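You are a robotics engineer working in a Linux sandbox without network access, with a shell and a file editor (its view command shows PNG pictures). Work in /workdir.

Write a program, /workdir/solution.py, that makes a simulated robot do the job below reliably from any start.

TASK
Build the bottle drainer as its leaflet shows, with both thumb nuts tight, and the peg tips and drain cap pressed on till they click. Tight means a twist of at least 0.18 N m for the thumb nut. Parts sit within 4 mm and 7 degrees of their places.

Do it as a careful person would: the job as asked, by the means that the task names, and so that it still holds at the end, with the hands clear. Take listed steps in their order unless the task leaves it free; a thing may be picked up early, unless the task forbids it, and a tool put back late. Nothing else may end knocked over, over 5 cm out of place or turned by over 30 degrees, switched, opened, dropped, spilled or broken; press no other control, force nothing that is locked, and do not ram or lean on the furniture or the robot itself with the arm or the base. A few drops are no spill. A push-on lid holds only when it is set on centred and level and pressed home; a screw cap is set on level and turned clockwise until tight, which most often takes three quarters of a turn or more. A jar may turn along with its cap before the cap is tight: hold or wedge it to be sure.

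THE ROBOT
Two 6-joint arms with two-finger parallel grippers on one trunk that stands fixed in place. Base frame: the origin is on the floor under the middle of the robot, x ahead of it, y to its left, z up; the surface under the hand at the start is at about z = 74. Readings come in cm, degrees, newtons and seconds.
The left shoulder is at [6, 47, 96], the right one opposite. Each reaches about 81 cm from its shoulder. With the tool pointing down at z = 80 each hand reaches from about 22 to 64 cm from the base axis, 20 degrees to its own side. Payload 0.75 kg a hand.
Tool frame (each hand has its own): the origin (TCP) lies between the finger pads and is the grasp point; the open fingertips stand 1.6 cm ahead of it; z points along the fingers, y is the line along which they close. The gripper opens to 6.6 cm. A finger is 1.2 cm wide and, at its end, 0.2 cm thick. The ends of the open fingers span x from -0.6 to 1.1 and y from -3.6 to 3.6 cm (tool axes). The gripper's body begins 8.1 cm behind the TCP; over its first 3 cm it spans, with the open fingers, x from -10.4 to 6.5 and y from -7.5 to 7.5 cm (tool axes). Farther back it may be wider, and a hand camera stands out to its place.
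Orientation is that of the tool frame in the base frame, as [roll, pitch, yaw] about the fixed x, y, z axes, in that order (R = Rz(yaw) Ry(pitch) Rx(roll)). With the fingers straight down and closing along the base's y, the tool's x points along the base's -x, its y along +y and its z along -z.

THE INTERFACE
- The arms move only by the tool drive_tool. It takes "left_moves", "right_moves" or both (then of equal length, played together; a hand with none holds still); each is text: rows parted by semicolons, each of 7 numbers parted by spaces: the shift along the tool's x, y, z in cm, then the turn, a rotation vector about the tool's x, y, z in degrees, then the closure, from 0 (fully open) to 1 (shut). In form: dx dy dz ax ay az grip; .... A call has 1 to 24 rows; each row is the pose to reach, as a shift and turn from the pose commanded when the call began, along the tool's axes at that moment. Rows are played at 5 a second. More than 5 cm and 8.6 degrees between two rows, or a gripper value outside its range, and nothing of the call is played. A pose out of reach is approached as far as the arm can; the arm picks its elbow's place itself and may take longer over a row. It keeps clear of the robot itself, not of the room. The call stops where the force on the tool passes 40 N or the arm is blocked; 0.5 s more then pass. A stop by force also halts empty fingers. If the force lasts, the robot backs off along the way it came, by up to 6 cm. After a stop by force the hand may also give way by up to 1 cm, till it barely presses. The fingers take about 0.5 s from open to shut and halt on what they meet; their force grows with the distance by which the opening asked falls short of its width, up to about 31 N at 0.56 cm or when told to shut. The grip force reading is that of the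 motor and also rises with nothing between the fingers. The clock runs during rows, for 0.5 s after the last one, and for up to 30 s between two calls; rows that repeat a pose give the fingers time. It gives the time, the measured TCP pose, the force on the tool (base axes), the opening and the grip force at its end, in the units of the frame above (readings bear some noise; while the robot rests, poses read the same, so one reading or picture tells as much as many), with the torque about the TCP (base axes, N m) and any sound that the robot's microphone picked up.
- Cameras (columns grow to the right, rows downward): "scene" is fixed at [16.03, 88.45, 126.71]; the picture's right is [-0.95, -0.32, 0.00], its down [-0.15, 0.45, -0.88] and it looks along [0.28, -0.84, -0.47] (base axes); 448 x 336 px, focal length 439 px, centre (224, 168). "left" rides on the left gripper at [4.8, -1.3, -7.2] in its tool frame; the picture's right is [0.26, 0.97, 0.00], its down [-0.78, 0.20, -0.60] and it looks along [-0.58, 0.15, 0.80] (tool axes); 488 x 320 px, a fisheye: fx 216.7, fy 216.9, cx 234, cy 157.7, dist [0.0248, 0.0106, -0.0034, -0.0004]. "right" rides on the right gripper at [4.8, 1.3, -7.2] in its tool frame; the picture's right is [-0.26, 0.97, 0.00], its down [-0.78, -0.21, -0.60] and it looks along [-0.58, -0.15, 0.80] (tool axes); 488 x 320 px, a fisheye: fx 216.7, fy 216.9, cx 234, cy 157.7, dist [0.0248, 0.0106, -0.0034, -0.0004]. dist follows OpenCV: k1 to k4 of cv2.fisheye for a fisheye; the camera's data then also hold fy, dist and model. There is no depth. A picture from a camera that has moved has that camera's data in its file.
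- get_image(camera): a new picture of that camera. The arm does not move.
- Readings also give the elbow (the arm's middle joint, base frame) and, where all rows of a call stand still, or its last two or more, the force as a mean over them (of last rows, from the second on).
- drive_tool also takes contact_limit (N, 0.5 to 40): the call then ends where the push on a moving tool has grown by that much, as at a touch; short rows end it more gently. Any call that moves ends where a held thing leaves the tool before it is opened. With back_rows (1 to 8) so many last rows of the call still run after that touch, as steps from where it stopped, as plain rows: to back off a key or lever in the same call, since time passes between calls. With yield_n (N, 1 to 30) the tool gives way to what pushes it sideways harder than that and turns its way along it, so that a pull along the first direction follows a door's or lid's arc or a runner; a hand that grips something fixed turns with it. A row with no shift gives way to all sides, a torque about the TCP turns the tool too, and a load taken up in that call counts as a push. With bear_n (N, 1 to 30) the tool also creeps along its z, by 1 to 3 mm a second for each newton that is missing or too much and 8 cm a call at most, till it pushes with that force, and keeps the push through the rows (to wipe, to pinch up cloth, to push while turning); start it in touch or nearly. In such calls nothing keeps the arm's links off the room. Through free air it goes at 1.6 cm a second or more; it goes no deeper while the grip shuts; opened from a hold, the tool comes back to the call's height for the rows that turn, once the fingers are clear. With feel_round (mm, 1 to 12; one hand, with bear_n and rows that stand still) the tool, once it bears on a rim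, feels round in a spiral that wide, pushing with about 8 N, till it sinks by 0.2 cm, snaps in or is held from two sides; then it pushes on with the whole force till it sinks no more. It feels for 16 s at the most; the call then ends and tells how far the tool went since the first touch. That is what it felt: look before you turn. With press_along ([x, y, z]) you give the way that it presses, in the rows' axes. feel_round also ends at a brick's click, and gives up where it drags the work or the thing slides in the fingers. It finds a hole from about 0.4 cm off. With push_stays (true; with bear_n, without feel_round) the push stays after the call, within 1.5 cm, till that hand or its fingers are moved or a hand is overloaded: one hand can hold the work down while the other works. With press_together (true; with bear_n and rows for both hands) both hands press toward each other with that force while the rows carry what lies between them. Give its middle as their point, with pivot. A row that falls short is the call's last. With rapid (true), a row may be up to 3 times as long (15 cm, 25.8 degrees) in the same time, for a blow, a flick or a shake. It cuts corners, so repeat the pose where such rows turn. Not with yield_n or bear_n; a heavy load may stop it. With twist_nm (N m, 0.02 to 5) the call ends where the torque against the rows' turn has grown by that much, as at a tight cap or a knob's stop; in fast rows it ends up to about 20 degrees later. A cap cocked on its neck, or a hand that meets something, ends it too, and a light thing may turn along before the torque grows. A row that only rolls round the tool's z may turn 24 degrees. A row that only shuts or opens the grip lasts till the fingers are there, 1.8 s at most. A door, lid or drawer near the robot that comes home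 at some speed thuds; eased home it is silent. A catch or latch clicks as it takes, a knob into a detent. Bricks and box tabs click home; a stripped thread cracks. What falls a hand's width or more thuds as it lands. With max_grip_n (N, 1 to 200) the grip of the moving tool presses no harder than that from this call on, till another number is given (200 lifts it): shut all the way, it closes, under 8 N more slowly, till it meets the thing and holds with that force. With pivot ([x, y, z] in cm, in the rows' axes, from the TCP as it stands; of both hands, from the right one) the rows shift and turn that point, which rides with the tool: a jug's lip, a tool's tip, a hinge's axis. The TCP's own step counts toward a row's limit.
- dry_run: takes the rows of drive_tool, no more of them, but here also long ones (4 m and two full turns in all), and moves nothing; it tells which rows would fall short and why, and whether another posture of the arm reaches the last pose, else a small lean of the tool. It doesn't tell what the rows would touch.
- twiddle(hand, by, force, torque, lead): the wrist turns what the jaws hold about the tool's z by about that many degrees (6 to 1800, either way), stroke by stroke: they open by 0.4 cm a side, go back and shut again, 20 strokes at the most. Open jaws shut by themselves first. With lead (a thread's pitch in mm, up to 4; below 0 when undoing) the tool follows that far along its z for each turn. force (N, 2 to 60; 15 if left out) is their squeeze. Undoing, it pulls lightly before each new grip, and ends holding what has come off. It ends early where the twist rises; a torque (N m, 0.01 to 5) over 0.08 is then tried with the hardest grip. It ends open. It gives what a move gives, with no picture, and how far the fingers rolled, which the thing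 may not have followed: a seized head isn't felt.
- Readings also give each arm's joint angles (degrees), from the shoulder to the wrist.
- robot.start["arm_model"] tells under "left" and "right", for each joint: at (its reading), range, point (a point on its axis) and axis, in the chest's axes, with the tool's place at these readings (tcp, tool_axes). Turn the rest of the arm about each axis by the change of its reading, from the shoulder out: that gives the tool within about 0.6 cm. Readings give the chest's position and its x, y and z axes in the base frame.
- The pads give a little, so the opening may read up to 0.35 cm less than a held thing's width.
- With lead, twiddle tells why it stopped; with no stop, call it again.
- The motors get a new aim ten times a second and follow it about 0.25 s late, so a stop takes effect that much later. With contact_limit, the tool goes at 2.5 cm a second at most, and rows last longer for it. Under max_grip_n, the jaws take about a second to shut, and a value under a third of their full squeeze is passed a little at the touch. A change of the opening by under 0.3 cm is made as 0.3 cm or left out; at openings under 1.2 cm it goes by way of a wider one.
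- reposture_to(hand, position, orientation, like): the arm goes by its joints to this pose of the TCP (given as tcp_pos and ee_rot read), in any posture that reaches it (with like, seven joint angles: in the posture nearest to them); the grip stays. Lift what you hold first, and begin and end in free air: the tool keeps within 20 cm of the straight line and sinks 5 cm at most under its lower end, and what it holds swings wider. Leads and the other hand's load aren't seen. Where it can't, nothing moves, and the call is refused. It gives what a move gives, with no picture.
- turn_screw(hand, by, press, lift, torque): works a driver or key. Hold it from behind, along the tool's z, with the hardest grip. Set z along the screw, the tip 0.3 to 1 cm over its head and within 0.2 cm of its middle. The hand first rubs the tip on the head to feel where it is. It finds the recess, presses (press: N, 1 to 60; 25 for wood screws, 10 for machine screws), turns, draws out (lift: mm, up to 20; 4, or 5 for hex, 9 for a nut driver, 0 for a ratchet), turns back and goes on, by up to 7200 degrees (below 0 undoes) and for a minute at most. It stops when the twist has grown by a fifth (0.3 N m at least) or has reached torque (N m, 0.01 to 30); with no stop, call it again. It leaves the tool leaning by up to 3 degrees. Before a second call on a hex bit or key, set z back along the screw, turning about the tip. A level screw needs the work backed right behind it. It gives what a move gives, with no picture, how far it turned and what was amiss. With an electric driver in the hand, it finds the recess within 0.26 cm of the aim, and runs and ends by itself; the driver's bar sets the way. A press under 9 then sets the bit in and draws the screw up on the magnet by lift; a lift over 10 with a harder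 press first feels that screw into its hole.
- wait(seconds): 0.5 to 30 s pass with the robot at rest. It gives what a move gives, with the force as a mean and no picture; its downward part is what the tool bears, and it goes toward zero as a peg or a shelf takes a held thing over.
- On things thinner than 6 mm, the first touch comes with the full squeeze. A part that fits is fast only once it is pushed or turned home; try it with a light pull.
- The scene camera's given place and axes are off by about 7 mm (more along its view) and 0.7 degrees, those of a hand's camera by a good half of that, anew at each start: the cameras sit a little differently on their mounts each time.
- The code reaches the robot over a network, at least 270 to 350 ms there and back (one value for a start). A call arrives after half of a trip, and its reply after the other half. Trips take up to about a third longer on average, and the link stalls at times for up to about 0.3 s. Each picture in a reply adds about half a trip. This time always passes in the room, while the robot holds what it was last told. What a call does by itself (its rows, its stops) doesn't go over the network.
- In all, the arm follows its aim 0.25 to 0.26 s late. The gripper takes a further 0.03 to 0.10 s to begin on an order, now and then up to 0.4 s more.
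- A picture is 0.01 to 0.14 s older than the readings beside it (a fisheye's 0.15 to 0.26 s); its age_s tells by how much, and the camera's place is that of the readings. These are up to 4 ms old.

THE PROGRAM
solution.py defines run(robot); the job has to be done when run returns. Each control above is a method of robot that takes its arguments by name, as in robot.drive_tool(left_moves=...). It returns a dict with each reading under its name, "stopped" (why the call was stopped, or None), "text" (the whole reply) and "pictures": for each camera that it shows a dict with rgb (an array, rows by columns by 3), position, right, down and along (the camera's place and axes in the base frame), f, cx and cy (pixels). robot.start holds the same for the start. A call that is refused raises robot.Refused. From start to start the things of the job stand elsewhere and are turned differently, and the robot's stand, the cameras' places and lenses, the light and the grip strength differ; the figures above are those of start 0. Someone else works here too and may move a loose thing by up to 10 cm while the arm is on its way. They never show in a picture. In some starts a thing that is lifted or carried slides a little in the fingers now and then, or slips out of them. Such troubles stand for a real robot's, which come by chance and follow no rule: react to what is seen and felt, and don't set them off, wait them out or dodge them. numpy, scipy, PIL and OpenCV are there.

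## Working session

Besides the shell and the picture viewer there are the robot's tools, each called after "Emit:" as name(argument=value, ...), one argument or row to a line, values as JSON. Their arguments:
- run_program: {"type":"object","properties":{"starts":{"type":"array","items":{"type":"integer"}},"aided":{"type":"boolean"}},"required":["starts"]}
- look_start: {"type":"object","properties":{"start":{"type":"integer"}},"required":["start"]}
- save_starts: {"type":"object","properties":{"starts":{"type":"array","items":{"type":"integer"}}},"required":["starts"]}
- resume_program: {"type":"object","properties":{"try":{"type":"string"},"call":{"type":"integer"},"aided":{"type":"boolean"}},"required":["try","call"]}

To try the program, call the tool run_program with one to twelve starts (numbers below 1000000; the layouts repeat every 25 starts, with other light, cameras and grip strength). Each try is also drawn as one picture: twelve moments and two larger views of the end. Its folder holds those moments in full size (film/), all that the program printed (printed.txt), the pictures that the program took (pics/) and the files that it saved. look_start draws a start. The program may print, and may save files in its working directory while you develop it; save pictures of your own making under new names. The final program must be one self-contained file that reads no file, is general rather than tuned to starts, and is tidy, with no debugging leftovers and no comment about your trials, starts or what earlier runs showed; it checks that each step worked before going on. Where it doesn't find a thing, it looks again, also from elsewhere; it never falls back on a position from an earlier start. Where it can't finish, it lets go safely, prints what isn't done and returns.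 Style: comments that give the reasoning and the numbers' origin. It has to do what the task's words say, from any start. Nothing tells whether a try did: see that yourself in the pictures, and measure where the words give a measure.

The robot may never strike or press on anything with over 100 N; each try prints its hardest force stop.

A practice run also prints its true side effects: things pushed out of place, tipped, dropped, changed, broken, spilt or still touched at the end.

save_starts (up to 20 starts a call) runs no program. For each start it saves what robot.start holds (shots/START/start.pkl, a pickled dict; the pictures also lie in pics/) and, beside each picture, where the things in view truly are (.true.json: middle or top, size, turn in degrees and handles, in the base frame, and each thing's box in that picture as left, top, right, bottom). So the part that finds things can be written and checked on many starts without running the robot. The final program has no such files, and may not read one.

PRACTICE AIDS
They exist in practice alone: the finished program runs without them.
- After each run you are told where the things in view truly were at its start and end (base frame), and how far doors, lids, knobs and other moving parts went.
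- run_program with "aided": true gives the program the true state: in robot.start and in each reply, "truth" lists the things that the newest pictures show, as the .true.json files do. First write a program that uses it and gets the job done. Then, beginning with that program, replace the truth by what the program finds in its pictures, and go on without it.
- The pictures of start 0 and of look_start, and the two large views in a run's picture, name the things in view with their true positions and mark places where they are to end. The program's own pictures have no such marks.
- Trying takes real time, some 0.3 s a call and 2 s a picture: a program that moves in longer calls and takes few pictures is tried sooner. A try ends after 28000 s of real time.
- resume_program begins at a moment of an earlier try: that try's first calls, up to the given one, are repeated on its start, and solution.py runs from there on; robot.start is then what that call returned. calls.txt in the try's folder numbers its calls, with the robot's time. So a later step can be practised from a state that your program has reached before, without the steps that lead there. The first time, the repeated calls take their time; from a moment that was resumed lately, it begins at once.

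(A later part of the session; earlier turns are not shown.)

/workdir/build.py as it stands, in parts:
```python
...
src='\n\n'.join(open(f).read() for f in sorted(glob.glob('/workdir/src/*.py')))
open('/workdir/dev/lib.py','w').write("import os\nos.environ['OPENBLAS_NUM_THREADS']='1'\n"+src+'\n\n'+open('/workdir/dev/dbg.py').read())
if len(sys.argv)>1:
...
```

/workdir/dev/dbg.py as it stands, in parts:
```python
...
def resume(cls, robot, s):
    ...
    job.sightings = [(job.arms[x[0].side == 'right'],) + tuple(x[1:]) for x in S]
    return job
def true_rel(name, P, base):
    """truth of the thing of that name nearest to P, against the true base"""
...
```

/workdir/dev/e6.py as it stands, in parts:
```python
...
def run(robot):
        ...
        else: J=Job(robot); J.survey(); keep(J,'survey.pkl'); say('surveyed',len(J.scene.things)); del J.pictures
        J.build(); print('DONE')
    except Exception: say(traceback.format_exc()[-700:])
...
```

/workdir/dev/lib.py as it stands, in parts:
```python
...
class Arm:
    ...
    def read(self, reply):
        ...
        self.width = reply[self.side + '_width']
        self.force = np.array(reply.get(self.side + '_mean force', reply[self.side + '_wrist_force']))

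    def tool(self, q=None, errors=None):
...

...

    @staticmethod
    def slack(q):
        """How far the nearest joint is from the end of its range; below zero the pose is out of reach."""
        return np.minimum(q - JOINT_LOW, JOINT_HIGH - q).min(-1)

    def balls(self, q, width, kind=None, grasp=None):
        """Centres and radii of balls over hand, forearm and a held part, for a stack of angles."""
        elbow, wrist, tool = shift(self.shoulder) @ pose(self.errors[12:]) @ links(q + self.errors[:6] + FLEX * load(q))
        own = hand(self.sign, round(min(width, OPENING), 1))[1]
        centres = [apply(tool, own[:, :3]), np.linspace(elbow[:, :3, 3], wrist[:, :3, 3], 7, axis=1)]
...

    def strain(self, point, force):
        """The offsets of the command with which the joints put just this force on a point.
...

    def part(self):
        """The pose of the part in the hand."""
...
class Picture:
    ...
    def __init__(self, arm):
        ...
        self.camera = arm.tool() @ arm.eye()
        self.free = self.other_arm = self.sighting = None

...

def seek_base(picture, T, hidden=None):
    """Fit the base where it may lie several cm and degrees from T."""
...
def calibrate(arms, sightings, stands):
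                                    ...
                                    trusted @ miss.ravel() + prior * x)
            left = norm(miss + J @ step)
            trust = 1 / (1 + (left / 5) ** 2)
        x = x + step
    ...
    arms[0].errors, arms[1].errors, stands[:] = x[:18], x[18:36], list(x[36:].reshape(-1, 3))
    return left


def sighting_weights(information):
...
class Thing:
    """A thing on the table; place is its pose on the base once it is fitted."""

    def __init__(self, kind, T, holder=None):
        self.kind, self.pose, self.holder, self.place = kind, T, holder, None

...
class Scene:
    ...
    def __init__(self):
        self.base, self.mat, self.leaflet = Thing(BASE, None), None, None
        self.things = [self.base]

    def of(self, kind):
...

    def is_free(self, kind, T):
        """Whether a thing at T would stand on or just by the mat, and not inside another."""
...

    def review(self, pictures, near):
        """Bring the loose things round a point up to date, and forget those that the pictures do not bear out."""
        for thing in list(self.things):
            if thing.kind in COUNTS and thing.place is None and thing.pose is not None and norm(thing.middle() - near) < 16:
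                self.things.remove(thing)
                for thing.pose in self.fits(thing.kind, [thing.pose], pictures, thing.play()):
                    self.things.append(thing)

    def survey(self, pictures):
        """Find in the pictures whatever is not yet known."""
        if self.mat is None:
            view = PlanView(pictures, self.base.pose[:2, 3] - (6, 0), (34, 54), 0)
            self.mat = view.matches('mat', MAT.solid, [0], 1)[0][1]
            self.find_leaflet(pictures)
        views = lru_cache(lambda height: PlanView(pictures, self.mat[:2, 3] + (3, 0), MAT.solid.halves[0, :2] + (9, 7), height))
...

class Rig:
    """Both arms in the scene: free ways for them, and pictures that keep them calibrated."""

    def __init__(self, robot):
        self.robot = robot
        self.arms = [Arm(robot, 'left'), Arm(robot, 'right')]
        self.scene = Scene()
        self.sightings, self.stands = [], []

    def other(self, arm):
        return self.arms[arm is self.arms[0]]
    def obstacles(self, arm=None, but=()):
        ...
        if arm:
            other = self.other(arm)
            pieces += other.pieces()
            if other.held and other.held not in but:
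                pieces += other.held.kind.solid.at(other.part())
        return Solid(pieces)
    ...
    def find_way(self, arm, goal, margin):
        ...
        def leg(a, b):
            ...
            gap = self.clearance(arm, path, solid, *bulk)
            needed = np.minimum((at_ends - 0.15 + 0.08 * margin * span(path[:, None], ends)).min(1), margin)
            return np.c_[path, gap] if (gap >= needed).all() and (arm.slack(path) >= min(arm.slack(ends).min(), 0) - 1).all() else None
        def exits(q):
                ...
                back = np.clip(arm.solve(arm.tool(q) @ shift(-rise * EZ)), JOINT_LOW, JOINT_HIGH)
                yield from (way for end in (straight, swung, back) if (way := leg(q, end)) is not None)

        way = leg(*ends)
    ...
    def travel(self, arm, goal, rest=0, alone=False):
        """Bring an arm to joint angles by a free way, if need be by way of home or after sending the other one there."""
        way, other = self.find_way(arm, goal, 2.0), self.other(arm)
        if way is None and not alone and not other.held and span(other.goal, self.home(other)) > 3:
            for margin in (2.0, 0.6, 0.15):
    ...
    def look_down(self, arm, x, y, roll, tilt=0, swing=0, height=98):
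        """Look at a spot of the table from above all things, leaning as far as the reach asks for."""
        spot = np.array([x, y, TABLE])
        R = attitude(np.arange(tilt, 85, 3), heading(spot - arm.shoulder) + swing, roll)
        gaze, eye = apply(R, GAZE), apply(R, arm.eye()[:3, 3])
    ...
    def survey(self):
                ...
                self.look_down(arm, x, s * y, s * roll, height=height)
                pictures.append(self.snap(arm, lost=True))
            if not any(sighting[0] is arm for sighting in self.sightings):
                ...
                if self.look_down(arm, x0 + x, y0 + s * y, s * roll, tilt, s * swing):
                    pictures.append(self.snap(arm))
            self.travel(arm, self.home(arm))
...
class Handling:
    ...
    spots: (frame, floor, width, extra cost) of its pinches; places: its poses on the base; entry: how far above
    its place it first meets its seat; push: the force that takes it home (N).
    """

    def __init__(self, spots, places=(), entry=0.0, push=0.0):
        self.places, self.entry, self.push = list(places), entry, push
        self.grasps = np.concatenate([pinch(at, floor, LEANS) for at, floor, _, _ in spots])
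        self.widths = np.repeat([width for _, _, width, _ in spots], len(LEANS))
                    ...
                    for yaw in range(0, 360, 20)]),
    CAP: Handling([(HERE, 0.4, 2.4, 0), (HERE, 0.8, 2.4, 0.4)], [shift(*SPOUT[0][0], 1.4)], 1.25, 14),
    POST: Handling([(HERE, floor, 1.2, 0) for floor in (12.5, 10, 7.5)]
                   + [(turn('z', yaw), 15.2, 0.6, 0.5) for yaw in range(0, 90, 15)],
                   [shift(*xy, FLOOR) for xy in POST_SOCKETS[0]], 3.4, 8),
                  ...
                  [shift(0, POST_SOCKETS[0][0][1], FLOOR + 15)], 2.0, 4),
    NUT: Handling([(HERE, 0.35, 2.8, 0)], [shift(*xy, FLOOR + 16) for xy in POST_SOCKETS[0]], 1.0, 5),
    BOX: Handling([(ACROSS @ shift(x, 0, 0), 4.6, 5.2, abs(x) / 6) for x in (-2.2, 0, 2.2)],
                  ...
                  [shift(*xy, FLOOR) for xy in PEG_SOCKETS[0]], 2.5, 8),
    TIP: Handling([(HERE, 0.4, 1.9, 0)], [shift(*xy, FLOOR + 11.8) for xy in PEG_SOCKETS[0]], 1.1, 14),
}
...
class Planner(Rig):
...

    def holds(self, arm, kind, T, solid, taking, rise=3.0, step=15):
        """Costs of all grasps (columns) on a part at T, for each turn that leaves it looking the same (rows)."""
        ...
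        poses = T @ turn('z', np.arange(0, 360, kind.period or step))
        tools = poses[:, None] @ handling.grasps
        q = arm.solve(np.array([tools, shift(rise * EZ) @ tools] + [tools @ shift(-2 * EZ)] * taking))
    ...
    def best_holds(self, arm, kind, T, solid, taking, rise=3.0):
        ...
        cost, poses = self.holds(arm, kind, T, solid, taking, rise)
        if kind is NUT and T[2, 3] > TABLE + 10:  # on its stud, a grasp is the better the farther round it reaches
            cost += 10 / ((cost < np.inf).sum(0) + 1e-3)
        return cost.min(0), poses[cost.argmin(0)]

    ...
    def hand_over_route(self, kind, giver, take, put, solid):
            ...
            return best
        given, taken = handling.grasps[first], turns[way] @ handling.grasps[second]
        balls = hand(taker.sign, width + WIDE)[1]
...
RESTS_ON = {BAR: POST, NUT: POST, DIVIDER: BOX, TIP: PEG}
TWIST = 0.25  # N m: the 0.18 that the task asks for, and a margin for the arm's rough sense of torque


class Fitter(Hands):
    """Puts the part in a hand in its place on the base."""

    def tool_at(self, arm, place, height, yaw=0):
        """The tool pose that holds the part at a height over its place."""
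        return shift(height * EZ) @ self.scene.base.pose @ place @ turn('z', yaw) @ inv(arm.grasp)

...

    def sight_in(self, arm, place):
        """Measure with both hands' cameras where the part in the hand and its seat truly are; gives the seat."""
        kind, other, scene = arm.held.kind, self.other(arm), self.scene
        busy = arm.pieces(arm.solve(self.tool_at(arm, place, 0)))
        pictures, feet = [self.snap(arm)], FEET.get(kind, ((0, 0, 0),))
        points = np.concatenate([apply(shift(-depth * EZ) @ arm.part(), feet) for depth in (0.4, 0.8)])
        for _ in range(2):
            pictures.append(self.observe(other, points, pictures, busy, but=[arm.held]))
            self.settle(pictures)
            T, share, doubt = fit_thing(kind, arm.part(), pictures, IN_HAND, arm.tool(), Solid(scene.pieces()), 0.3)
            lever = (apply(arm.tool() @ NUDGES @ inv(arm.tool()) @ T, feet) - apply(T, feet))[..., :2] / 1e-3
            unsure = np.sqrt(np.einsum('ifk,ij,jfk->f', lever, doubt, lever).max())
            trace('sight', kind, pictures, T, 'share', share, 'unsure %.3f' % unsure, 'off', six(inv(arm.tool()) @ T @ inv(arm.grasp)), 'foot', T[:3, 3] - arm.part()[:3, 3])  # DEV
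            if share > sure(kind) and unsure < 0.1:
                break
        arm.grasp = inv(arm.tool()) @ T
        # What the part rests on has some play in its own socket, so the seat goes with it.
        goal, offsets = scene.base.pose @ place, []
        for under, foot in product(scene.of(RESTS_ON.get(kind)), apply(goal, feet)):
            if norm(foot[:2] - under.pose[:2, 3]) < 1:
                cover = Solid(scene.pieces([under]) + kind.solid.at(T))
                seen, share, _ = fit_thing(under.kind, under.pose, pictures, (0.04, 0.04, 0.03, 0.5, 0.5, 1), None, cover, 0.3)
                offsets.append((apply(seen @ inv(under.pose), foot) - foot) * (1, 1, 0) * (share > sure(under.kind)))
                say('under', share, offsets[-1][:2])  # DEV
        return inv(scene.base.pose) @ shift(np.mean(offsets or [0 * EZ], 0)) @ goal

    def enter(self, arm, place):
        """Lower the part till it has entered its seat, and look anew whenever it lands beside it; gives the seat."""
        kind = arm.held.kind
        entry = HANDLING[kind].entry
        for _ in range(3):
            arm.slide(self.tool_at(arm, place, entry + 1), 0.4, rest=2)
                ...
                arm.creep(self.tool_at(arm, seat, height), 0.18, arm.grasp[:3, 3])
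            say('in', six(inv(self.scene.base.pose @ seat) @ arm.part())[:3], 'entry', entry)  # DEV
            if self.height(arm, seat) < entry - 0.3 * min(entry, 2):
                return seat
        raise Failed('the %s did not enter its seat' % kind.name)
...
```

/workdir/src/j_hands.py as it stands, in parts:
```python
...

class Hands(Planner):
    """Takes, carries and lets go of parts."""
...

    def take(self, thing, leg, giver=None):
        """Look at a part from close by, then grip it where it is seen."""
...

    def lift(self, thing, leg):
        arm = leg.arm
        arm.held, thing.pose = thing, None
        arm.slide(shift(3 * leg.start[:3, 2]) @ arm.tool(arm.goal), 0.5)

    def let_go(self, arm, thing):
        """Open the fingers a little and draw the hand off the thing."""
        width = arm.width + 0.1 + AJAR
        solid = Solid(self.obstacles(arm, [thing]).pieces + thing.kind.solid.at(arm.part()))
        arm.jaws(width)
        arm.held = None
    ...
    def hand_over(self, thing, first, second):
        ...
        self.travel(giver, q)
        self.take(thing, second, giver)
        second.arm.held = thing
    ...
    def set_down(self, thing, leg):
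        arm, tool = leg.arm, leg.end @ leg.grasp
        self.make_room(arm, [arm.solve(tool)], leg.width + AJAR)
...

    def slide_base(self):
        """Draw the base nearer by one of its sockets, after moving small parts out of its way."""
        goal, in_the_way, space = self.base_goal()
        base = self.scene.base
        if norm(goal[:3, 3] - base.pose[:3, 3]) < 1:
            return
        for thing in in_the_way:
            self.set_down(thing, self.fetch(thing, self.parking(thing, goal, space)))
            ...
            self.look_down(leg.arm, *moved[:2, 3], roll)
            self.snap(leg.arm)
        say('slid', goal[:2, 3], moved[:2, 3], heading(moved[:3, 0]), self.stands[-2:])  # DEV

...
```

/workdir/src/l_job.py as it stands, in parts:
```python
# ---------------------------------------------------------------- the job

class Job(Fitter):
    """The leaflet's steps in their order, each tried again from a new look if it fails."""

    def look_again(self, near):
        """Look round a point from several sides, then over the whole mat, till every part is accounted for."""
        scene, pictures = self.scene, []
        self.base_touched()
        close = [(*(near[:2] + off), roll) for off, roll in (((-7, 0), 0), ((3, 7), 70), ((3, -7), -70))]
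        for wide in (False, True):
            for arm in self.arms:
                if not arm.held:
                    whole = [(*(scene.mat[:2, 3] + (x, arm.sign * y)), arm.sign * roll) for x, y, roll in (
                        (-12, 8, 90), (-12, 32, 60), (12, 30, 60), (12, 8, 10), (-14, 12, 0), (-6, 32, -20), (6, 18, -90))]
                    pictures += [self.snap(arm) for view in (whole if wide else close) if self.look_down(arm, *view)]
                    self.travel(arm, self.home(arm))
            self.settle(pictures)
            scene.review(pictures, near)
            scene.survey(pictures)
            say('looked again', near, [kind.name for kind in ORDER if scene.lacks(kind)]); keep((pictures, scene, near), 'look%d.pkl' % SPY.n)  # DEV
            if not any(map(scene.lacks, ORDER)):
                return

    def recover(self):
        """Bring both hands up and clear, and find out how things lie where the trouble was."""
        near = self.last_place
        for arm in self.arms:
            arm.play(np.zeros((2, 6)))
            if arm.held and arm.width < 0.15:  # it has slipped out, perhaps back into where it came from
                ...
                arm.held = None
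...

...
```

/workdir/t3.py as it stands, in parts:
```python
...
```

```bash
cd /workdir && grep -n "\.force\|Lost" src/*.py | cut -c1-120; cp -r src o2; cat > /tmp/p1.py <<'E'
from ed import *
sub('b',"""        self.force = np.array(reply.get(self.side + '_mean force', reply[self.side + '_wrist_force']))
""","")
sub('b','''    def part(self):''','''    def work(self, start, end):
        """The work (N m) of a small move between two sets of angles, against the force and torque now read."""
        a, b = links([start, end])[2]
        force, torque = (self.reply[self.side + name] for name in ('_wrist_force', '_wrist_torque'))
        return -((b - a)[:3, 3] @ force / 100 + np.radians(six(b @ inv(a))[3:]) @ torque)

    def part(self):''')
# base search
redef('c','seek_base','''
def best_base(picture, guesses, hidden=None):
    """The best fit of the base from rough guesses."""
    best = max((fit_base(picture, guess, (5, 5, 3, 3, 2, 1.5, 1), hidden) for guess in guesses), key=lambda f: f[1])
    return fit_base(picture, best[0], (2, 1, 0.8), hidden)


def seek_base(picture, T, hidden=None):
    """Fit the base through a camera that may be several cm and degrees off."""
    return best_base(picture, match_base(picture, T, 6, np.arange(-6, 7, 2), np.arange(-3, 4))[:6], hidden)


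def chase_base(picture, T, hidden=None):
    """Fit the base where somebody may have pushed it, up to 10 cm from T."""
    return best_base(picture, match_base(picture, T, 12, np.arange(-45, 46, 3), [0])[:3], hidden)
''')
redef('h','snap','''
    def snap(self, arm, searching=False, anywhere=False):
        """Take a picture. If the base shows in it, it corrects the calibration and the camera's own pose.

        Unless searching, the step in hand was planned for the base where it stood, and fails if that has moved.
        """
        scene, picture = self.scene, Picture(arm)
        picture.free = free_pixels(picture)
        picture.other_arm = self.other(arm).pieces()
        held = [piece for each in self.arms if each.held for piece in each.held.kind.solid.at(each.part())]
        hidden = partial(Solid(scene.pieces([scene.base]) + held + picture.other_arm).hides, margin=0.15)
        before = scene.base.pose
        if anywhere:
            T, share, information = spot_base(picture)
        else:
            guess, seek = inv(picture.camera) @ before, seek_base if scene.mat is None else chase_base
            T, share, information = fit_base(picture, guess, FINE, hidden)
            if 0 <= share < BASE_FOUND and (sought := seek(picture, guess, hidden))[1] > max(share + 0.1, BASE_FOUND):
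                T, share, information = sought
        picture.share = share
        if share > (BASE_FOUND + 0.05 if anywhere else 0.3):
            found = picture.camera @ T
            if not self.stands or scene.mat is not None and share > BASE_FOUND and displacement(before, found) > 0.6:
                self.stands.append(np.r_[found[:2, 3], heading(found[:3, 0])])
            picture.sighting = T, sighting_weights(information)
            self.sightings.append((arm, picture.q, len(self.stands) - 1, *picture.sighting))
            calibrate(self.arms, self.sightings, self.stands)
            scene.move_base(flat(*self.stands[-1]))
            if not searching and displacement(before, scene.base.pose) > 2:
                raise Failed('the base has been moved')
        self.settle([picture])
        return picture
''')
sub('h','''class Rig:''','''def displacement(a, b):
    """About how far the base's ends move from one of its poses to another."""
    return norm(six(inv(a) @ b) * (1, 1, 0, 0, 0, 0.25))


class Rig:''')
sub('h',"self.snap(arm, lost=True)","self.snap(arm, searching=True, anywhere=True)")
sub('h',"                    pictures.append(self.snap(arm))","                    pictures.append(self.snap(arm, searching=True))")
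sub('c',"""            left = norm(miss + J @ step)
            trust = 1 / (1 + (left / 5) ** 2)""","""            trust = 1 / (1 + (norm(miss + J @ step) / 5) ** 2)""")
sub('c',"""
    return left
""","\n")
sub('c',"self.free = self.other_arm = self.sighting = None","self.free = self.other_arm = None  # which pixels show the room, and the other arm's shape at the time\n        self.sighting, self.share = None, 0  # the base as fitted in this picture, and the share of its edges met")
# ways
sub('h','''                yield from (way for end in (straight, swung, back) if (way := leg(q, end)) is not None)
''','''                aslant = arm.solve(shift(apply(turn('z', np.arange(0, 360, 60)), (3 + rise / 3, 0, rise))) @ arm.tool(q))
                ways = [leg(q, end) for end in (straight, swung, back)]
                if all(way is None for way in ways):
                    ways = [leg(q, end) for end in aslant]
                yield from (way for way in ways if way is not None)
''')
sub('h','''        way, other = self.find_way(arm, goal, 2.0), self.other(arm)
''','''        other = self.other(arm)
        way = self.find_way(arm, goal, 3.5) if arm.held else None  # a part may come to hang lower than it was taken
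        way = self.find_way(arm, goal, 2.0) if way is None else way
''')
sub('h',"0.08 * margin * span","0.08 * min(margin, 2) * span")
sub('h',"""        self.sightings, self.stands = [], []
""","""        self.sightings, self.stands = [], []
        self.whim, self.dice = 0.0, np.random.default_rng(1)  # after a failure, chance varies the views and the grasps
""")
sub('h',"        spot = np.array([x, y, TABLE])\n        R = attitude(np.arange(tilt, 85, 3), heading(spot - arm.shoulder) + swing, roll)",
"        x, y, roll = (x, y, roll) + self.whim * self.dice.uniform(-1, 1, 3) * (4, 4, 20)\n        spot = np.array([x, y, TABLE])\n        R = attitude(np.arange(tilt, 85, 3), heading(spot - arm.shoulder) + swing, roll)")
sub('i','''    def __init__(self, robot):
        super().__init__(robot)
        self.whim, self.dice = 0.0, np.random.default_rng(1)  # after a failure, chance is added to the costs

''','')
# grasps
redef('i','pinch','''
def pinch(at, floor, lean, depth):
    """Fingers that close along the y axis of a frame on its z axis, and reach down to the height floor.

    Their tips, 1.8 cm wide, reach so far past the axis that it runs through their lowest corner, but at most depth.
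    """
    c, s = np.cos(np.radians(lean)), abs(np.sin(np.radians(lean)))
    beyond = np.minimum(np.maximum(0.9 * c / (s + 1e-9), 0.9), depth)
    return at @ shift(0, 0, floor + beyond * c + 0.9 * s) @ attitude(lean, 0, 0) @ shift(0, 0, beyond - 1.7)
''')
sub('i',"""its place it first meets its seat; push: the force that takes it home (N).""","""its place it first meets its seat; push: the force that takes it home (N); depth: as for pinch, small for a low
    part, which only the fingers' ends touch.""")
sub('i',"entry=0.0, push=0.0):","entry=0.0, push=0.0, depth=1.7):")
sub('i',"pinch(at, floor, LEANS)","pinch(at, floor, LEANS, depth)")
sub('i',"1.4)], 1.25, 14)","1.4)], 1.25, 8, 0.85)")
sub('i',"POST_SOCKETS[0]], 1.0, 5)","POST_SOCKETS[0]], 1.25, 3, 0.65)")
sub('i',"PEG_SOCKETS[0]], 1.1, 14)","PEG_SOCKETS[0]], 1.1, 8, 1.0)")
sub('i',"15.2, 0.6, 0.5)","15.2, 0.6, 2)")
sub('i','''        if kind is NUT and T[2, 3] > TABLE + 10:  # on its stud, a grasp is the better the farther round it reaches
            cost += 10 / ((cost < np.inf).sum(0) + 1e-3)
''','')
E
PYTHONPATH=. python /tmp/p1.py
```

```text
src/b_arm.py:93:        self.force = np.array(reply.get(self.side + '_mean force', reply[self.side + '_wrist_force']))
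src/j_hands.py:3:class Lost(Failed):
src/j_hands.py:42:                raise Lost('the %s is not where it was' % kind.name)
```

```bash
cd /workdir && cat > /tmp/p2.py <<'E'
from ed import *
# planner: the true grasp of a held part
sub('i','''    def holds(self, arm''','''    @staticmethod
    def grasps(arm, kind):
        """A kind's grasps, with the one that the hand has as it was last measured."""
        grasps = HANDLING[kind].grasps.copy()
        if arm.held and arm.held.kind is kind:
            grasps[arm.leg.number] = inv(arm.grasp)
        return grasps

    def holds(self, arm''')
sub('i',"tools = poses[:, None] @ handling.grasps","tools = poses[:, None] @ self.grasps(arm, kind)")
sub('i',"given, taken = handling.grasps[first]","given, taken = self.grasps(giver, kind)[first]")
s=open('src/j_hands.py').read()
s=s[:s.index('class Lost')]+s[s.index('class Hands'):]; open('src/j_hands.py','w').write(s)
redef('j','take','''
    def fit_held(self, arm, pictures, slip):
        """Fit the part in a hand. It may have slid down between the fingers, or swung about the line between them."""
        kind, cover = arm.held.kind, Solid(self.scene.pieces())
        pivot = arm.tool() @ turn('y', heading(arm.tool()[2, 2::-2]))  # its z points up
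        sizes = 0.3, 0.06, 0.3, 0.8, 4, 6 if kind is POST and arm.width < 0.8 else 1.2  # a post may spin on its stud
        guesses = [shift(-drop * EZ) for drop in np.arange(0, min(kind.height / 3, 3), 0.9)]
        guesses += [pivot @ turn('y', swing) @ inv(pivot) for swing in (-14, 14)]
        fits = [fit_thing(kind, guess @ arm.part(), pictures, sizes, pivot, cover, slip) for guess in guesses]
        say('held', np.array([fit[1] for fit in fits])) if max(fit[1] for fit in fits[1:]) > fits[0][1] + 0.02 else 0  # DEV
        return max(fits, key=lambda fit: fit[1] + 0.04 * (fit is fits[0])) + (pivot,)

    def take(self, thing, leg, giver=None):
        """Look at a part from close by, then grip it where it is seen."""
        arm, kind, width = leg.arm, thing.kind, leg.width + WIDE
        self.last_place = leg.start[:3, 3]
        tool = leg.start @ leg.grasp
        off = self.stand_off(arm, tool, self.obstacles(giver and arm), width)
        q, way_back = arm.solve(np.array([off, tool])), (off - tool)[:3, 3]
        if not giver:
            self.make_room(arm, q, width)
        arm.jaws(width, rows=0)
        self.travel(arm, q[0], rest=2)
        picture = self.snap(arm)
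        if giver:
            seen, share = self.fit_held(giver, [picture], 1.0)[:2]
            T, giver.grasp = seen @ inv(giver.part()) @ leg.start, inv(giver.tool()) @ seen
        elif kind is BASE:
            T, share = self.scene.base.pose, picture.share
        else:
            T, share, _ = fit_thing(kind, leg.start, [picture], thing.play(), None, Solid(self.scene.pieces([thing])))
        trace('take', kind, [picture], T, 'share', share, 'off', six(inv(leg.start) @ T))  # DEV
        tool = T @ leg.grasp
        if share < sure(kind):
            raise Failed('the %s is not where it was' % kind.name)
        if self.clearance(arm, arm.solve(tool[None]), self.obstacles(arm, [thing]), width) < -0.45:
            raise Failed('there is no room to grip the %s' % kind.name)
        arm.slide(shift(0.5 * way_back) @ tool, 0.7)
        arm.creep(tool, 0.5)
        arm.grip(kind, leg.width)
        arm.leg = leg
        arm.grasp = shift((inv(arm.tool()) @ tool)[:3, 3] * (1, 0, 1)) @ inv(leg.grasp)  # the fingers centre it
        say('gripped', arm.width, six(inv(arm.tool()) @ tool)[:3])  # DEV
''')
sub('b','''    def strain(self''','''    def grip(self, kind, width):
        """Shut the fingers on a thing of known width; the pads make it read about 0.1 cm less."""
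        self.jaws(0)
        if abs(self.width - width + 0.1) > 0.3:
            raise Failed('the %s was not gripped' % kind.name)

    def strain(self''')
redef('j','lift','''
    def lift(self, thing, leg):
        """Draw a part straight up: at least 3 cm, which frees it from its rack, and up to 6.5 cm where the arm can."""
        arm = leg.arm
        arm.held, thing.pose = thing, None
        q = arm.solve(shift(np.arange(0.5, 6.6, 0.5)[:, None] * leg.start[:3, 2]) @ arm.tool(arm.goal))
        gap = self.clearance(arm, q, self.obstacles(arm), leg.width)
        good = (arm.slack(q) > 0) & (gap > min(gap[5], 2) - 0.1) | (np.arange(len(q)) < 6)
        arm.follow(q[:good.cumprod().sum()])
''')
sub('j',"self.take(thing, second, giver)","self.take(thing, second._replace(start=giver.part() @ inv(first.end) @ second.start), giver)")
sub('j',"arm, tool = leg.arm, leg.end @ leg.grasp","arm, tool = leg.arm, leg.end @ inv(leg.arm.grasp)")
sub('j','''        base = self.scene.base
        if norm(goal[:3, 3] - base.pose[:3, 3]) < 1:
            return
''','''        base = self.scene.base
        if displacement(goal, base.pose) < 1:
            return
''')
sub('j',"            self.snap(leg.arm)\n","            self.snap(leg.arm, searching=True)\n")
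sub('j','''    def slide_base(self):''','''    def put_away(self, arm):
        """Set the part in a hand down: where it lay, or on a free spot of the mat."""
        thing = arm.held
        spots = self.free_spots(thing, np.array([36, 15 * arm.sign]), 10)
        if thing.holder is None and self.scene.is_free(thing.kind, thing.origin):
            spots.insert(0, thing.origin)
        legs = next((legs for spot in spots if (legs := self.route(thing, spot, 2)[1])), [])
        self.set_down(thing, self.fetch(thing, legs))
        self.last_place = thing.pose[:3, 3]

    def slide_base(self):''')
sub('j',"        arm.held, thing.pose = thing, None\n","        arm.held, thing.origin, thing.pose = thing, thing.pose, None\n")
sub('g',"""its pose on the base once it is fitted.""","""its pose on the base once it is fitted, origin where it was last taken from.""")
sub('g',"self.kind, self.pose, self.holder, self.place = kind, T, holder, None","self.kind, self.pose, self.origin, self.holder, self.place = kind, T, T, holder, None")

sub('k',"TWIST = 0.25  # N m: the 0.18 that the task asks for, and a margin for the arm's rough sense of torque",
"""TWIST = 0.25  # N m: the 0.18 that the task asks for, and a margin for the arm's rough sense of torque
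NOTCH = 4  # degrees between the poses of a stroke; on a seated nut each of them adds about 0.04 N m""")
redef('k','sight_in','''
    def sight_in(self, arm, place):
        """Measure with both hands' cameras where the part in the hand and its seat truly are; gives the seat."""
        kind, other, scene = arm.held.kind, self.other(arm), self.scene
        busy = arm.pieces(arm.solve(self.tool_at(arm, place, 0)))
        pictures, feet = [self.snap(arm)], FEET.get(kind, ((0, 0, 0),))
        points = np.concatenate([apply(shift(-depth * EZ) @ arm.part(), feet) for depth in (0.4, 0.8)])
        for _ in range(2):
            pictures.append(self.observe(other, points, pictures, busy, but=[arm.held]))
            self.settle(pictures)
            T, share, doubt, pivot = self.fit_held(arm, pictures, 0.3)
            lever = (apply(pivot @ NUDGES @ inv(pivot) @ T, feet) - apply(T, feet))[..., :2] / 1e-3
            unsure = np.sqrt(np.einsum('ifk,ij,jfk->f', lever, doubt, lever).max())
            seat_seen = max(picture.share for picture in pictures) > 0.4
            trace('sight', kind, pictures, T, 'share', share, 'unsure %.3f' % unsure, 'off', six(inv(pivot) @ T @ inv(arm.part()) @ pivot))  # DEV
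            if share > sure(kind) and unsure < 0.1 and (seat_seen or kind in RESTS_ON):
                break
        arm.grasp = inv(arm.tool()) @ T
        # What the part rests on has some play in its own socket, so the seat goes with it.
        goal, offsets = scene.base.pose @ place, []
        for under, foot in product(scene.of(RESTS_ON.get(kind)), apply(goal, feet)):
            if norm(foot[:2] - under.pose[:2, 3]) < 1:
                cover = Solid(scene.pieces([under]) + kind.solid.at(T))
                seen, share, _ = fit_thing(under.kind, under.pose, pictures, (0.04, 0.04, 0.03, 0.5, 0.5, 1), None, cover, 0.3)
                offsets.append((apply(seen @ inv(under.pose), foot) - foot) * (1, 1, 0) * (share > sure(under.kind)))
                seat_seen |= share > sure(under.kind)
                say('under', share, offsets[-1][:2])  # DEV
        if not seat_seen:
            raise Failed('the seat of the %s was not seen' % kind.name)
        return inv(scene.base.pose) @ shift(np.mean(offsets or [0 * EZ], 0)) @ goal
''')
sub('k','''            say('in', six(inv(self.scene.base.pose @ seat) @ arm.part())[:3], 'entry', entry)  # DEV
            if self.height(arm, seat) < entry - 0.3 * min(entry, 2):
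''','''            off = (arm.part() - self.scene.base.pose @ seat)[:3, 3]
            say('in', off, 'entry', entry)  # DEV
            if off[2] < entry - 0.3 * min(entry, 2) and norm(off[:2]) < 0.8:
''')
redef('k','click','''
    def press_home(self, arm, seat):
        """Press ever harder till the part is down, or if it is a push fit, till it is heard to click."""
        kind = arm.held.kind
        if kind not in CLICKING:
            arm.creep(self.tool_at(arm, seat, 0), 0.25, arm.grasp[:3, 3])
        for force in HANDLING[kind].push * np.linspace(1, 3, 6):
            self.press(arm, seat, force)
            if done := arm.clicks if kind in CLICKING else self.height(arm, seat) < 0.15:
                break
        self.press(arm, seat, 0)
        if not done:
            raise Failed('the %s did not go home' % kind.name)
''')
sub('k',"TWIST = ","CLICKING = CAP, TIP\nTWIST = ")
redef('k','screw','')
redef('k','insert','''
    def is_seated(self, thing, pictures):
        self.settle(pictures)
        T, share, _ = fit_thing(thing.kind, thing.pose, pictures, (0.1, 0.1, 0.4, 2, 2, 1), None,
                                Solid(self.scene.pieces([thing])), 0.3)
        trace('done', thing.kind, pictures[-2:], T, 'share', share, six(inv(thing.pose) @ T)[:3], 'true', true_off(thing, self.scene.base.pose))  # DEV
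        return share > sure(thing.kind) and (T - thing.pose)[2, 3] < leeway(thing.kind)

    def confirm(self, thing):
        """See that a part sits in its place, in doubt from more sides; if it does not, it counts as loose again."""
        pictures = [self.snap(arm) for arm in self.arms]
        if not self.is_seated(thing, pictures):
            points = apply(thing.pose, np.outer((0.5, 1), thing.kind.height * EZ))
            for arm in self.arms:
                pictures.append(self.observe(arm, points, pictures, but=[thing]))
            if not self.is_seated(thing, pictures):
                thing.place = None
                raise Failed('the %s does not sit in its place' % thing.kind.name)

    def insert(self, thing, arm, place):
        kind, scene = thing.kind, self.scene
        self.last_place = apply(scene.base.pose, place[:3, 3])
        q = arm.solve(self.tool_at(arm, place, np.r_[0, HANDLING[kind].entry + np.arange(2, 4.6, 0.5)][:, None]))
        good = (arm.slack(q) > 1) & (self.clearance(arm, q, self.obstacles(), arm.width) > 0.3) | (np.arange(len(q)) < 2)
        above = q[good.cumprod().sum() - 1]
        self.make_room(arm, [q[0], above], arm.width + AJAR, kind, arm.grasp)
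        self.travel(arm, above)
        arm.clicks = 0
        try:
            seat = self.enter(arm, place)
            if kind is not NUT:
                self.press_home(arm, seat)
        except Failed:
            arm.slide(arm.tool(above), 0.4)
            raise
        finally:
            self.base_touched()
        scene.mount(thing, place)
        self.let_go(arm, thing)
        if kind not in CLICKING and kind is not NUT:  # a nut is looked at before every stroke
            self.confirm(thing)

    def stroke(self, nut):
        """The arm, and the tool poses in the nut's frame, for the longest clockwise stroke with little lean."""
        solid, best = self.obstacles(but=[nut]), (-np.inf,)
        for arm, (lean, grasp) in product(self.arms, zip(LEANS, HANDLING[NUT].grasps)):
            tools = turn('z', -np.arange(0, 720, NOTCH)) @ grasp
            q = arm.solve(nut.pose @ tools)
            good = (arm.slack(q) > 3) & (abs(np.gradient(q, axis=0)).max(1) < 4 * NOTCH)
            if good.any():
                good[good] = self.clearance(arm, q[good], solid, KNOB + AJAR) > 0.1
            runs = ndimage.label(good)[0]
            longest = tools[good & (runs == np.bincount(runs, good).argmax())][:300 // NOTCH]
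            if len(longest) > 4:
                best = max(best, (NOTCH * len(longest) - abs(lean), arm, longest), key=lambda choice: choice[0])
        if len(best) == 1:
            raise Failed('no hand can turn the thumb nut')
        return best[1:]

    def tighten(self, nut):
        """Turn a nut down stroke by stroke, till two readings in a row show the twist.

        The joints' friction reads as up to 0.25 N m, but it is the same in every stroke. So a first stroke with open
        fingers, and all in which the nut runs freely, tell what to take off.
        """
        arm, tools = self.stroke(nut)
        self.last_place, T = nut.pose[:3, 3], shift(0.3 * EZ) @ nut.pose
        self.travel(self.other(arm), self.home(self.other(arm)))
        arm.jaws(KNOB + WIDE, rows=0)
        self.travel(arm, arm.solve(self.stand_off(arm, T @ tools[0], self.obstacles(), KNOB + WIDE)), rest=2)
        idle, twists = [], [0]
        say('range', arm.side, NOTCH * len(tools), between(tools[0, :3, 2], -EZ))  # DEV
        for count in range(4000 // NOTCH // (len(tools) - 1)):  # the thread above the bar has some seven turns
            self.base_touched()
            picture = self.snap(arm)
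            T, share, _ = fit_thing(NUT, T, [picture], (0.2, 0.2, 0.1, 0, 0, 0), slip=0.5)
            trace('nut', NUT, [picture], T, share, (T - nut.pose)[:3, 3], np.array(twists[-6:]), arm.width)  # DEV
            if share < sure(NUT):
                self.confirm(nut)
                raise Failed('the thumb nut was not seen on its stud')
            down = shift((nut.pose - T)[2, 3] * EZ) @ T  # the hand aims at the seated nut, and so leans on it lightly
            if not count:
                arm.slide(shift(1.5 * EZ) @ T @ tools[0], 0.7)
            arm.creep((T + down) / 2 @ tools[0], 0.3)
            if count:
                arm.grip(NUT, KNOB)
            q, k, stride = arm.solve(down @ tools), 0, 1 if count == 1 else 3
            while k < len(q) - 1:
                stride = int(np.clip((TWIST + 0.04 - twists[-1]) / 0.04, 1, min(2 * stride, 6, len(q) - 1 - k)))
                k += stride
                arm.follow(q[k:k - stride:-2][::-1])
                reading = arm.work(q[k - 1], q[k]) / np.radians(NOTCH)
                twists.append(reading - np.median([value for at, value in idle if abs(at - k) < 5]) if count else 0)
                if twists[-1] < 0.06:
                    idle.append((k, reading))
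                if min(twists[-2:]) > TWIST:
                    say('TIGHT', count * NOTCH * (len(q) - 1), np.array(twists[-9:]), reading)  # DEV
                    arm.grasp = inv(down @ tools[k]) @ down
                    self.base_touched()
                    return self.let_go(arm, nut)
            arm.jaws(KNOB + AJAR)
            arm.follow(arm.solve(shift(0.3 * EZ) @ down @ tools[::2][::-1]), rest=1)
        raise Failed('the thumb nut did not get tight')
''')
sub('k','''    def tool_at(self, arm, place, height, yaw=0):''','''    def tool_at(self, arm, place, height):''')
sub('k'," @ place @ turn('z', yaw) @ inv(arm.grasp)"," @ place @ inv(arm.grasp)")
sub('k','''class Fitter(Hands):''','''def leeway(kind):
    """How far over its place a part counts as set in: the task's 4 mm, and for a nut its thread besides."""
    return 1.0 if kind is NUT else 0.4


class Fitter(Hands):''')
sub('g','''    def is_free(self''','''    def mount(self, thing, place):
        thing.place, thing.pose, thing.holder = place, self.base.pose @ place, None

    def fitted(self, kind, place):
        """The parts of a kind that are fitted at a place, over it or under it."""
        return [thing for thing in self.of(kind) if thing.place is not None and norm((thing.place - place)[:2, 3]) < 1]

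    def is_free(self''')
redef('g','review','''
    def review(self, pictures, near):
        """Bring the loose things round a point up to date, and forget those that the pictures do not bear out."""
        for thing in list(self.things):
            if thing.kind in COUNTS and thing.place is None and thing.pose is not None and norm((thing.middle() - near)[:2]) < 14:
                self.things.remove(thing)
                self.missing.append(thing)
        for thing in list(self.missing):
            for T in self.fits(thing.kind, [thing.pose], pictures, thing.play()):
                if self.lacks(thing.kind) and all(t.pose is None or norm((t.pose - T)[:3, 3]) > 1.5 for t in self.of(thing.kind)):
                    thing.pose = T
                    self.missing.remove(thing)
                    self.things.append(thing)
''')
sub('g',"        self.things = [self.base]\n","        self.things, self.missing = [self.base], []\n")
open('src/l_job.py','w').write('''# ---------------------------------------------------------------- the job

class Job(Fitter):
    """The leaflet's steps in their order, each tried again from a new look if it fails."""
    ATTEMPTS = 5

    def __init__(self, robot):
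        super().__init__(robot)
        self.chosen_stand = None  # the base's pose when it was last found fit to work on
        self.undone = []

    def look_again(self, near):
        """Look round a point from several sides, then over the whole mat, till every part is accounted for."""
        scene, pictures = self.scene, []
        self.base_touched()
        close = [(*(near[:2] + off), roll) for off, roll in (((-7, 0), 0), ((3, 7), 70), ((3, -7), -70))]
        for wide in (False, True):
            for arm in self.arms:
                if not arm.held:
                    whole = [(*(scene.mat[:2, 3] + (x, arm.sign * y)), arm.sign * roll) for x, y, roll in (
                        (-12, 8, 90), (-12, 32, 60), (12, 30, 60), (12, 8, 10), (-14, 12, 0), (-6, 32, -20), (6, 18, -90))]
                    arm.jaws(OPENING, rows=0)
                    pictures += [self.snap(arm, searching=True) for view in (whole if wide else close)
                                 if self.look_down(arm, *view)]
                    self.travel(arm, self.home(arm))
            self.settle(pictures)
            keep((pictures, scene, near), 'look%d.pkl' % SPY.n)  # DEV
            scene.review(pictures, near)
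            scene.survey(pictures)
            say('looked again', near, [kind.name for kind in ORDER if scene.lacks(kind)])  # DEV
            if not any(map(scene.lacks, ORDER)):
                return

    def withdraw(self, arm):
        """Bring an arm home after any trouble, with its part if it still has it."""
        arm.play(np.zeros((2, 6)))
        if (thing := arm.held) and (arm.width < 0.15 or arm.closure < 1):  # it has slipped out, or was let go
            self.last_place, arm.held = arm.part()[:3, 3], None
            if thing.pose is None and not self.other(arm).held:
                thing.pose = thing.origin
                self.scene.things.remove(thing)
                self.scene.missing.append(thing)
        if span(arm.goal, self.home(arm)) > 3:
            if not arm.held and arm.closure == 1:
                arm.jaws(arm.width + AJAR)
            try:
                self.travel(arm, self.home(arm))
            except Failed:
                arm.slide(self.stand_off(arm, arm.tool(), self.obstacles(arm), arm.width), 0.8)
                self.travel(arm, self.home(arm))

    def recover(self, let_go):
        """Bring both hands up and clear, and find out how things lie where the trouble was."""
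        for arm in self.arms:
            self.withdraw(arm)
        for arm in self.arms:
            if arm.held and let_go:
                self.put_away(arm)
        if self.last_place is not None:
            self.look_again(self.last_place)

    def insist(self, step, *arguments):
        """Try a step till it works, and tell whether it did. A part that has failed twice is set down and taken anew."""
        for attempt in range(self.ATTEMPTS):
            self.whim = 0.5 * attempt
            try:
                if attempt:
                    self.recover(attempt > 1 and any(arm.held and arm.held.holder is None for arm in self.arms))
                step(*arguments)
                return True
            except (Failed, self.robot.Refused) as trouble:
                print('Trying again:' if attempt + 1 < self.ATTEMPTS else 'Giving up:', trouble)
                troubled(self, step, trouble)  # DEV
        return False

    def set_up(self):
        """Have the base where the hands reach it well, and the small parts where the rail will not cut them off."""
        self.slide_base()
        self.chosen_stand = self.scene.base.pose

    def fit(self, kind, place):
        """Fit the part of a kind that is in a hand or already in this seat, or else the easiest to bring."""
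        scene = self.scene
        held = [arm.held for arm in self.arms if arm.held]
        if not held and displacement(self.chosen_stand, scene.base.pose) > 3:
            self.set_up()
        goal = scene.base.pose @ place
        loose = [thing for thing in scene.of(kind) if thing.place is None and thing not in held]
        there = [thing for thing in loose if norm((thing.pose - goal)[:2, 3]) < 0.6]
        if there and (there[0].pose - goal)[2, 3] < leeway(kind) and kind not in CLICKING:
            scene.mount(there[0], place)
        if not scene.fitted(kind, place):
            if held and held[0].kind is not kind:
                raise Failed('a hand still holds the %s' % held[0].kind.name)
            if not held + loose:
                raise Failed('no %s was found' % kind.name)
            routes = {thing: self.route(thing, goal, HANDLING[kind].entry + 2) for thing in held or there or loose}
            thing = min(routes, key=lambda each: routes[each][0])
            say('=====', kind.name, legs_text(routes[thing][1]), routes[thing][0])  # DEV
            leg = self.fetch(thing, routes[thing][1])
            self.insert(thing, leg.arm, place @ inv(goal) @ leg.end)
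        if kind is NUT:
            self.tighten(*scene.fitted(kind, place))

    def inspect(self):
        """Look at the finished work from both sides, and bring the hands clear."""
        middle, pictures = self.scene.base.pose[:2, 3], []
        for arm in self.arms:
            arm.jaws(OPENING, rows=0)
            pictures += [self.snap(arm, searching=True) for x, y, roll in ((-8, 8, 0), (4, 14, 70), (4, -2, -70))
                         if self.look_down(arm, *(middle + (x, arm.sign * y)), arm.sign * roll, 20, height=104)]
            self.travel(arm, self.home(arm))
        self.undone += ['a %s was not seen in its place at the end' % thing.kind.name
                        for thing in self.scene.built()[1:] if not self.is_seated(thing, pictures)]

    def build(self):
        scene = self.scene
        self.chosen_stand = scene.base.pose
        if any(map(scene.lacks, ORDER)):
            self.insist(self.look_again, scene.base.pose[:3, 3])
        self.insist(self.set_up)
        for kind in ORDER:
            if kind is POST:
                self.insist(self.bring_forward)
            # The far places first, so that the arm need not reach over the parts that it has fitted.
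            side = np.mean([thing.origin[1, 3] for thing in scene.of(kind)] or [0])
            shoulder = self.arms[int(side < 0)].shoulder
            for place in sorted(HANDLING[kind].places, key=lambda T: -norm(apply(scene.base.pose, T[:3, 3]) - shoulder)):
                borne = kind not in RESTS_ON or all(scene.fitted(RESTS_ON[kind], place @ shift(foot))
                                                    for foot in FEET.get(kind, ((0, 0, 0),)))
                if not (borne and self.insist(self.fit, kind, place)):
                    self.undone.append('a %s is not %s' % (kind.name, 'tight' if kind is NUT else 'fitted'))
                    if not self.insist(self.recover, True):
                        raise Failed('the hands could not be freed, so all from the %s on is left undone' % kind.name)
        self.insist(self.inspect)


def run(robot):
    job = Job(robot)
    try:
        if not job.insist(job.survey):
            raise Failed('the kit was not found, so nothing is built')
        job.build()
    except Failed as trouble:
        job.undone.append(str(trouble))
    print('Not done: ' + '; '.join(job.undone) if job.undone else 'The bottle drainer is built.')
''')
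open('dev/dbg.py','a').write('''
class Enough(Exception): pass
NTROUBLE = [0]
def troubled(job, step, trouble):
    import traceback
    say('TROUBLE', step.__name__, trouble, [f.name for f in traceback.extract_tb(trouble.__traceback__)[1:]][:5]); NTROUBLE[0] += 1
    if OUT is not None:
        keep((job.arms, job.scene), 'fail%d.pkl' % SPY.n)
        if NTROUBLE[0] > 6 or SPY.t > 3000: raise Enough()
''')
sub('dev/e6.py',"J.build(); print('DONE')","J.build(); say('DONE',J.undone)")
s=open('t3.py').read()
a,b=s.index("    def click"),s.index("    def take")
s=s[:a]+'''    def press_home(s,arm,seat): arm.slide(s.tool_at(arm,seat,0))
    def look_again(s,near): pass
    def stroke(s,nut):
        arm,tools=Job.stroke(s,nut); out.append('r%s%d/%d'%(arm.side[0],4*len(tools),between(tools[0,:3,2],-EZ))); arm.w=2.7; arm.n=0; return arm,tools
'''+s[b:]
s=s.replace("def snap(s,arm,lost=False): ","def snap(s,arm,searching=False): ").replace("p.camera=arm.tool()@arm.eye(); return p","p.camera=arm.tool()@arm.eye(); p.share=1; return p")
s=s.replace("        Job.insist(s,f,*a)","        return Job.insist(s,f,*a)").replace("Arm.follow=follow;","def work(a,*q): a.n+=a.closure==1; return (a.n>20)*1.\nArm.work=work; Arm.follow=follow;")
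s=s.replace("P.kind=None","P.kind=None; P.undone=[]; P.robot=type('R',(),{'Refused':ZeroDivisionError}); sc.missing=[]\n    for t in sc.things: t.origin=t.pose").replace("lib.say=lambda *a: None","lib.say=lib.print=lambda *a: None").replace("    except Failed as e: out.append('GAVE UP')","    except Failed as e: out.append('GAVE UP')\n    out+=P.undone")
open('t3.py','w').write(s)
sub('dev/dbg.py',"    return job\n","    job.scene.missing = []\n    for t in job.scene.things: t.origin = t.pose\n    return job\n")
E
PYTHONPATH=. python /tmp/p2.py && python build.py e6 && (timeout 550 python t3.py "[9,23]" > v/o1.txt 2>&1 & timeout 550 python t3.py "[8,2,3]" > v/o2.txt 2>&1; wait; cat v/o1.txt v/o2.txt | cut -c1-700)
```

```text
Traceback (most recent call last):
  File "/workdir/t3.py", line 40, in <module>
    try: P.build()
         ~~~~~~~^^
  File "/workdir/dev/lib.py", line 1954, in build
    if not (borne and self.insist(self.fit, kind, place)):
                      ~~~~~~~~~~~^^^^^^^^^^^^^^^^^^^^^^^
  File "/workdir/t3.py", line 26, in insist
    return Job.insist(s,f,*a)
           ~~~~~~~~~~^^^^^^^^
  File "/workdir/dev/lib.py", line 1892, in insist
    step(*arguments)
    ~~~~^^^^^^^^^^^^
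  File "/workdir/t3.py", line 22, in f
    try: step(*a)
         ~~~~^^^^
  File "/workdir/dev/lib.py", line 1926, in fit
    self.tighten(*scene.fitted(kind, place))
    ~~~~~~~~~~~~^^^^^^^^^^^^^^^^^^^^^^^^^^^^
  File "/workdir/dev/lib.py", line 1784, in tighten
    arm, tools = self.stroke(nut)
                 ~~~~~~~~~~~^^^^^
  File "/workdir/t3.py", line 16, in stroke
    arm,tools=Job.stroke(s,nut); out.append('r%s%d/%d'%(arm.side[0],4*len(tools),between(tools[0,:3,2],-EZ))); arm.w=2.7; arm.n=0; return arm,tools
              ~~~~~~~~~~^^^^^^^
  File "/workdir/dev/lib.py", line 1769, in stroke
    good[good] = self.clearance(arm, q[good], solid, KNOB + AJAR) > 0.1
                                                     ^^^^
NameError: name 'KNOB' is not defined. Did you mean: 'KNOWN'?
Traceback (most recent call last):
  File "/workdir/t3.py", line 40, in <module>
    try: P.build()
         ~~~~~~~^^
  File "/workdir/dev/lib.py", line 1954, in build
    if not (borne and self.insist(self.fit, kind, place)):
                      ~~~~~~~~~~~^^^^^^^^^^^^^^^^^^^^^^^
  File "/workdir/t3.py", line 26, in insist
    return Job.insist(s,f,*a)
           ~~~~~~~~~~^^^^^^^^
  File "/workdir/dev/lib.py", line 1892, in insist
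    step(*arguments)
    ~~~~^^^^^^^^^^^^
  File "/workdir/t3.py", line 22, in f
    try: step(*a)
         ~~~~^^^^
  File "/workdir/dev/lib.py", line 1926, in fit
    self.tighten(*scene.fitted(kind, place))
    ~~~~~~~~~~~~^^^^^^^^^^^^^^^^^^^^^^^^^^^^
  File "/workdir/dev/lib.py", line 1784, in tighten
    arm, tools = self.stroke(nut)
                 ~~~~~~~~~~~^^^^^
  File "/workdir/t3.py", line 16, in stroke
    arm,tools=Job.stroke(s,nut); out.append('r%s%d/%d'%(arm.side[0],4*len(tools),between(tools[0,:3,2],-EZ))); arm.w=2.7; arm.n=0; return arm,tools
              ~~~~~~~~~~^^^^^^^
  File "/workdir/dev/lib.py", line 1769, in stroke
    good[good] = self.clearance(arm, q[good], solid, KNOB + AJAR) > 0.1
                                                     ^^^^
NameError: name 'KNOB' is not defined. Did you mean: 'KNOWN'?
```

```bash
cd /workdir && cat > /tmp/p3.py <<'E'
from ed import *
sub('k',"NOTCH = 4","KNOB = HANDLING[NUT].widths[0]\nNOTCH = 4")
sub('k',"abs(at - k) < 5","abs(at - k) < 6")
sub('k',"self.last_place, T = nut.pose[:3, 3], shift(0.3 * EZ) @ nut.pose","self.last_place, down = nut.pose[:3, 3], nut.pose")
sub('k',"self.stand_off(arm, T @ tools[0], self.obstacles(), KNOB + WIDE)","self.stand_off(arm, shift(0.5 * EZ) @ down @ tools[0], self.obstacles(), KNOB + WIDE)")
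sub('k',"fit_thing(NUT, T, [picture], (0.2, 0.2, 0.1, 0, 0, 0), slip=0.5)","fit_thing(NUT, shift(0.3 * EZ) @ down, [picture], (0.2, 0.2, 0.15, 0, 0, 0), slip=0.5)")
E
PYTHONPATH=. python /tmp/p3.py && python build.py e6 && (timeout 550 python t3.py "[9,23]" > v/o1.txt 2>&1 & timeout 550 python t3.py "[8,2,3]" > v/o2.txt 2>&1; wait; tail -n 12 v/o1.txt v/o2.txt | cut -c1-700)
```

```text
==> v/o1.txt <==
9: [48 -0] -89 |tip L5_ |BR10_[42  1] |cap R5 |pos R70 >L25 R10 |bar L25 |nut R10_ L10 rl300/0 R10 rr300/0 |box R60 |div L50 >R20 |hoo L5 L5 L5 L5 |peg R10 R5 R5 R0 |tip R15 L15 L15 R30 59s
23: [54 -5] -89 |BR10_[50 -4] **no hand can take the drain cap there ['fit', 'fetch']** |pos R45 >L55 R15 |bar R45 |nut R10_ L30 rl116/45 R20 rr144/30 |box L20 >R50 |div L50 >R20 |hoo L21 L16 L10 L5 |peg R15 R10 R5 R5 |tip R10 R5 L35 L40 a drain cap is not fitted 77s

==> v/o2.txt <==
8: [58  3] 98 |tip R5_ L5_ |nut R5_ |BL25_[45  1] |cap L30 |pos R35 R25 |bar L10 |nut R30 rl300/0 R0 rr300/0 |box L15 |div L5 **no hand can take the saucer hoop there ['fit', 'fetch']** |hoo L45 L30 L18 |peg R40 R30 R30 R20 |tip L20 L10 L10 R30 a saucer hoop is not fitted 30s
2: [58  8] -89 |tip L5_ R20_ L5_ |BL15_[50  7] |cap R0 |pos R45 >L55 R40 |bar L40 |nut L20 rl152/25 R5_ R35 rr104/50 |box L45 |div L55 |hoo L5 L5 L10 L29 |peg R35 R30 R25 R15 |tip L25 L15 L15 R25 39s
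3: [63 -6] -84 |tip L10_ |nut R5_ R5_ |BR20_[51 -7] |cap R5 |pos R45 >L55 R15 |bar L20 >R55 |nut L45 rl104/45 R20 rr136/30 |box L25 >R50 |div L60 >R10 |hoo L29 L21 L18 L36 |peg R15 R10 R5 R0 |tip R10 L50 L45 L35 45s
```

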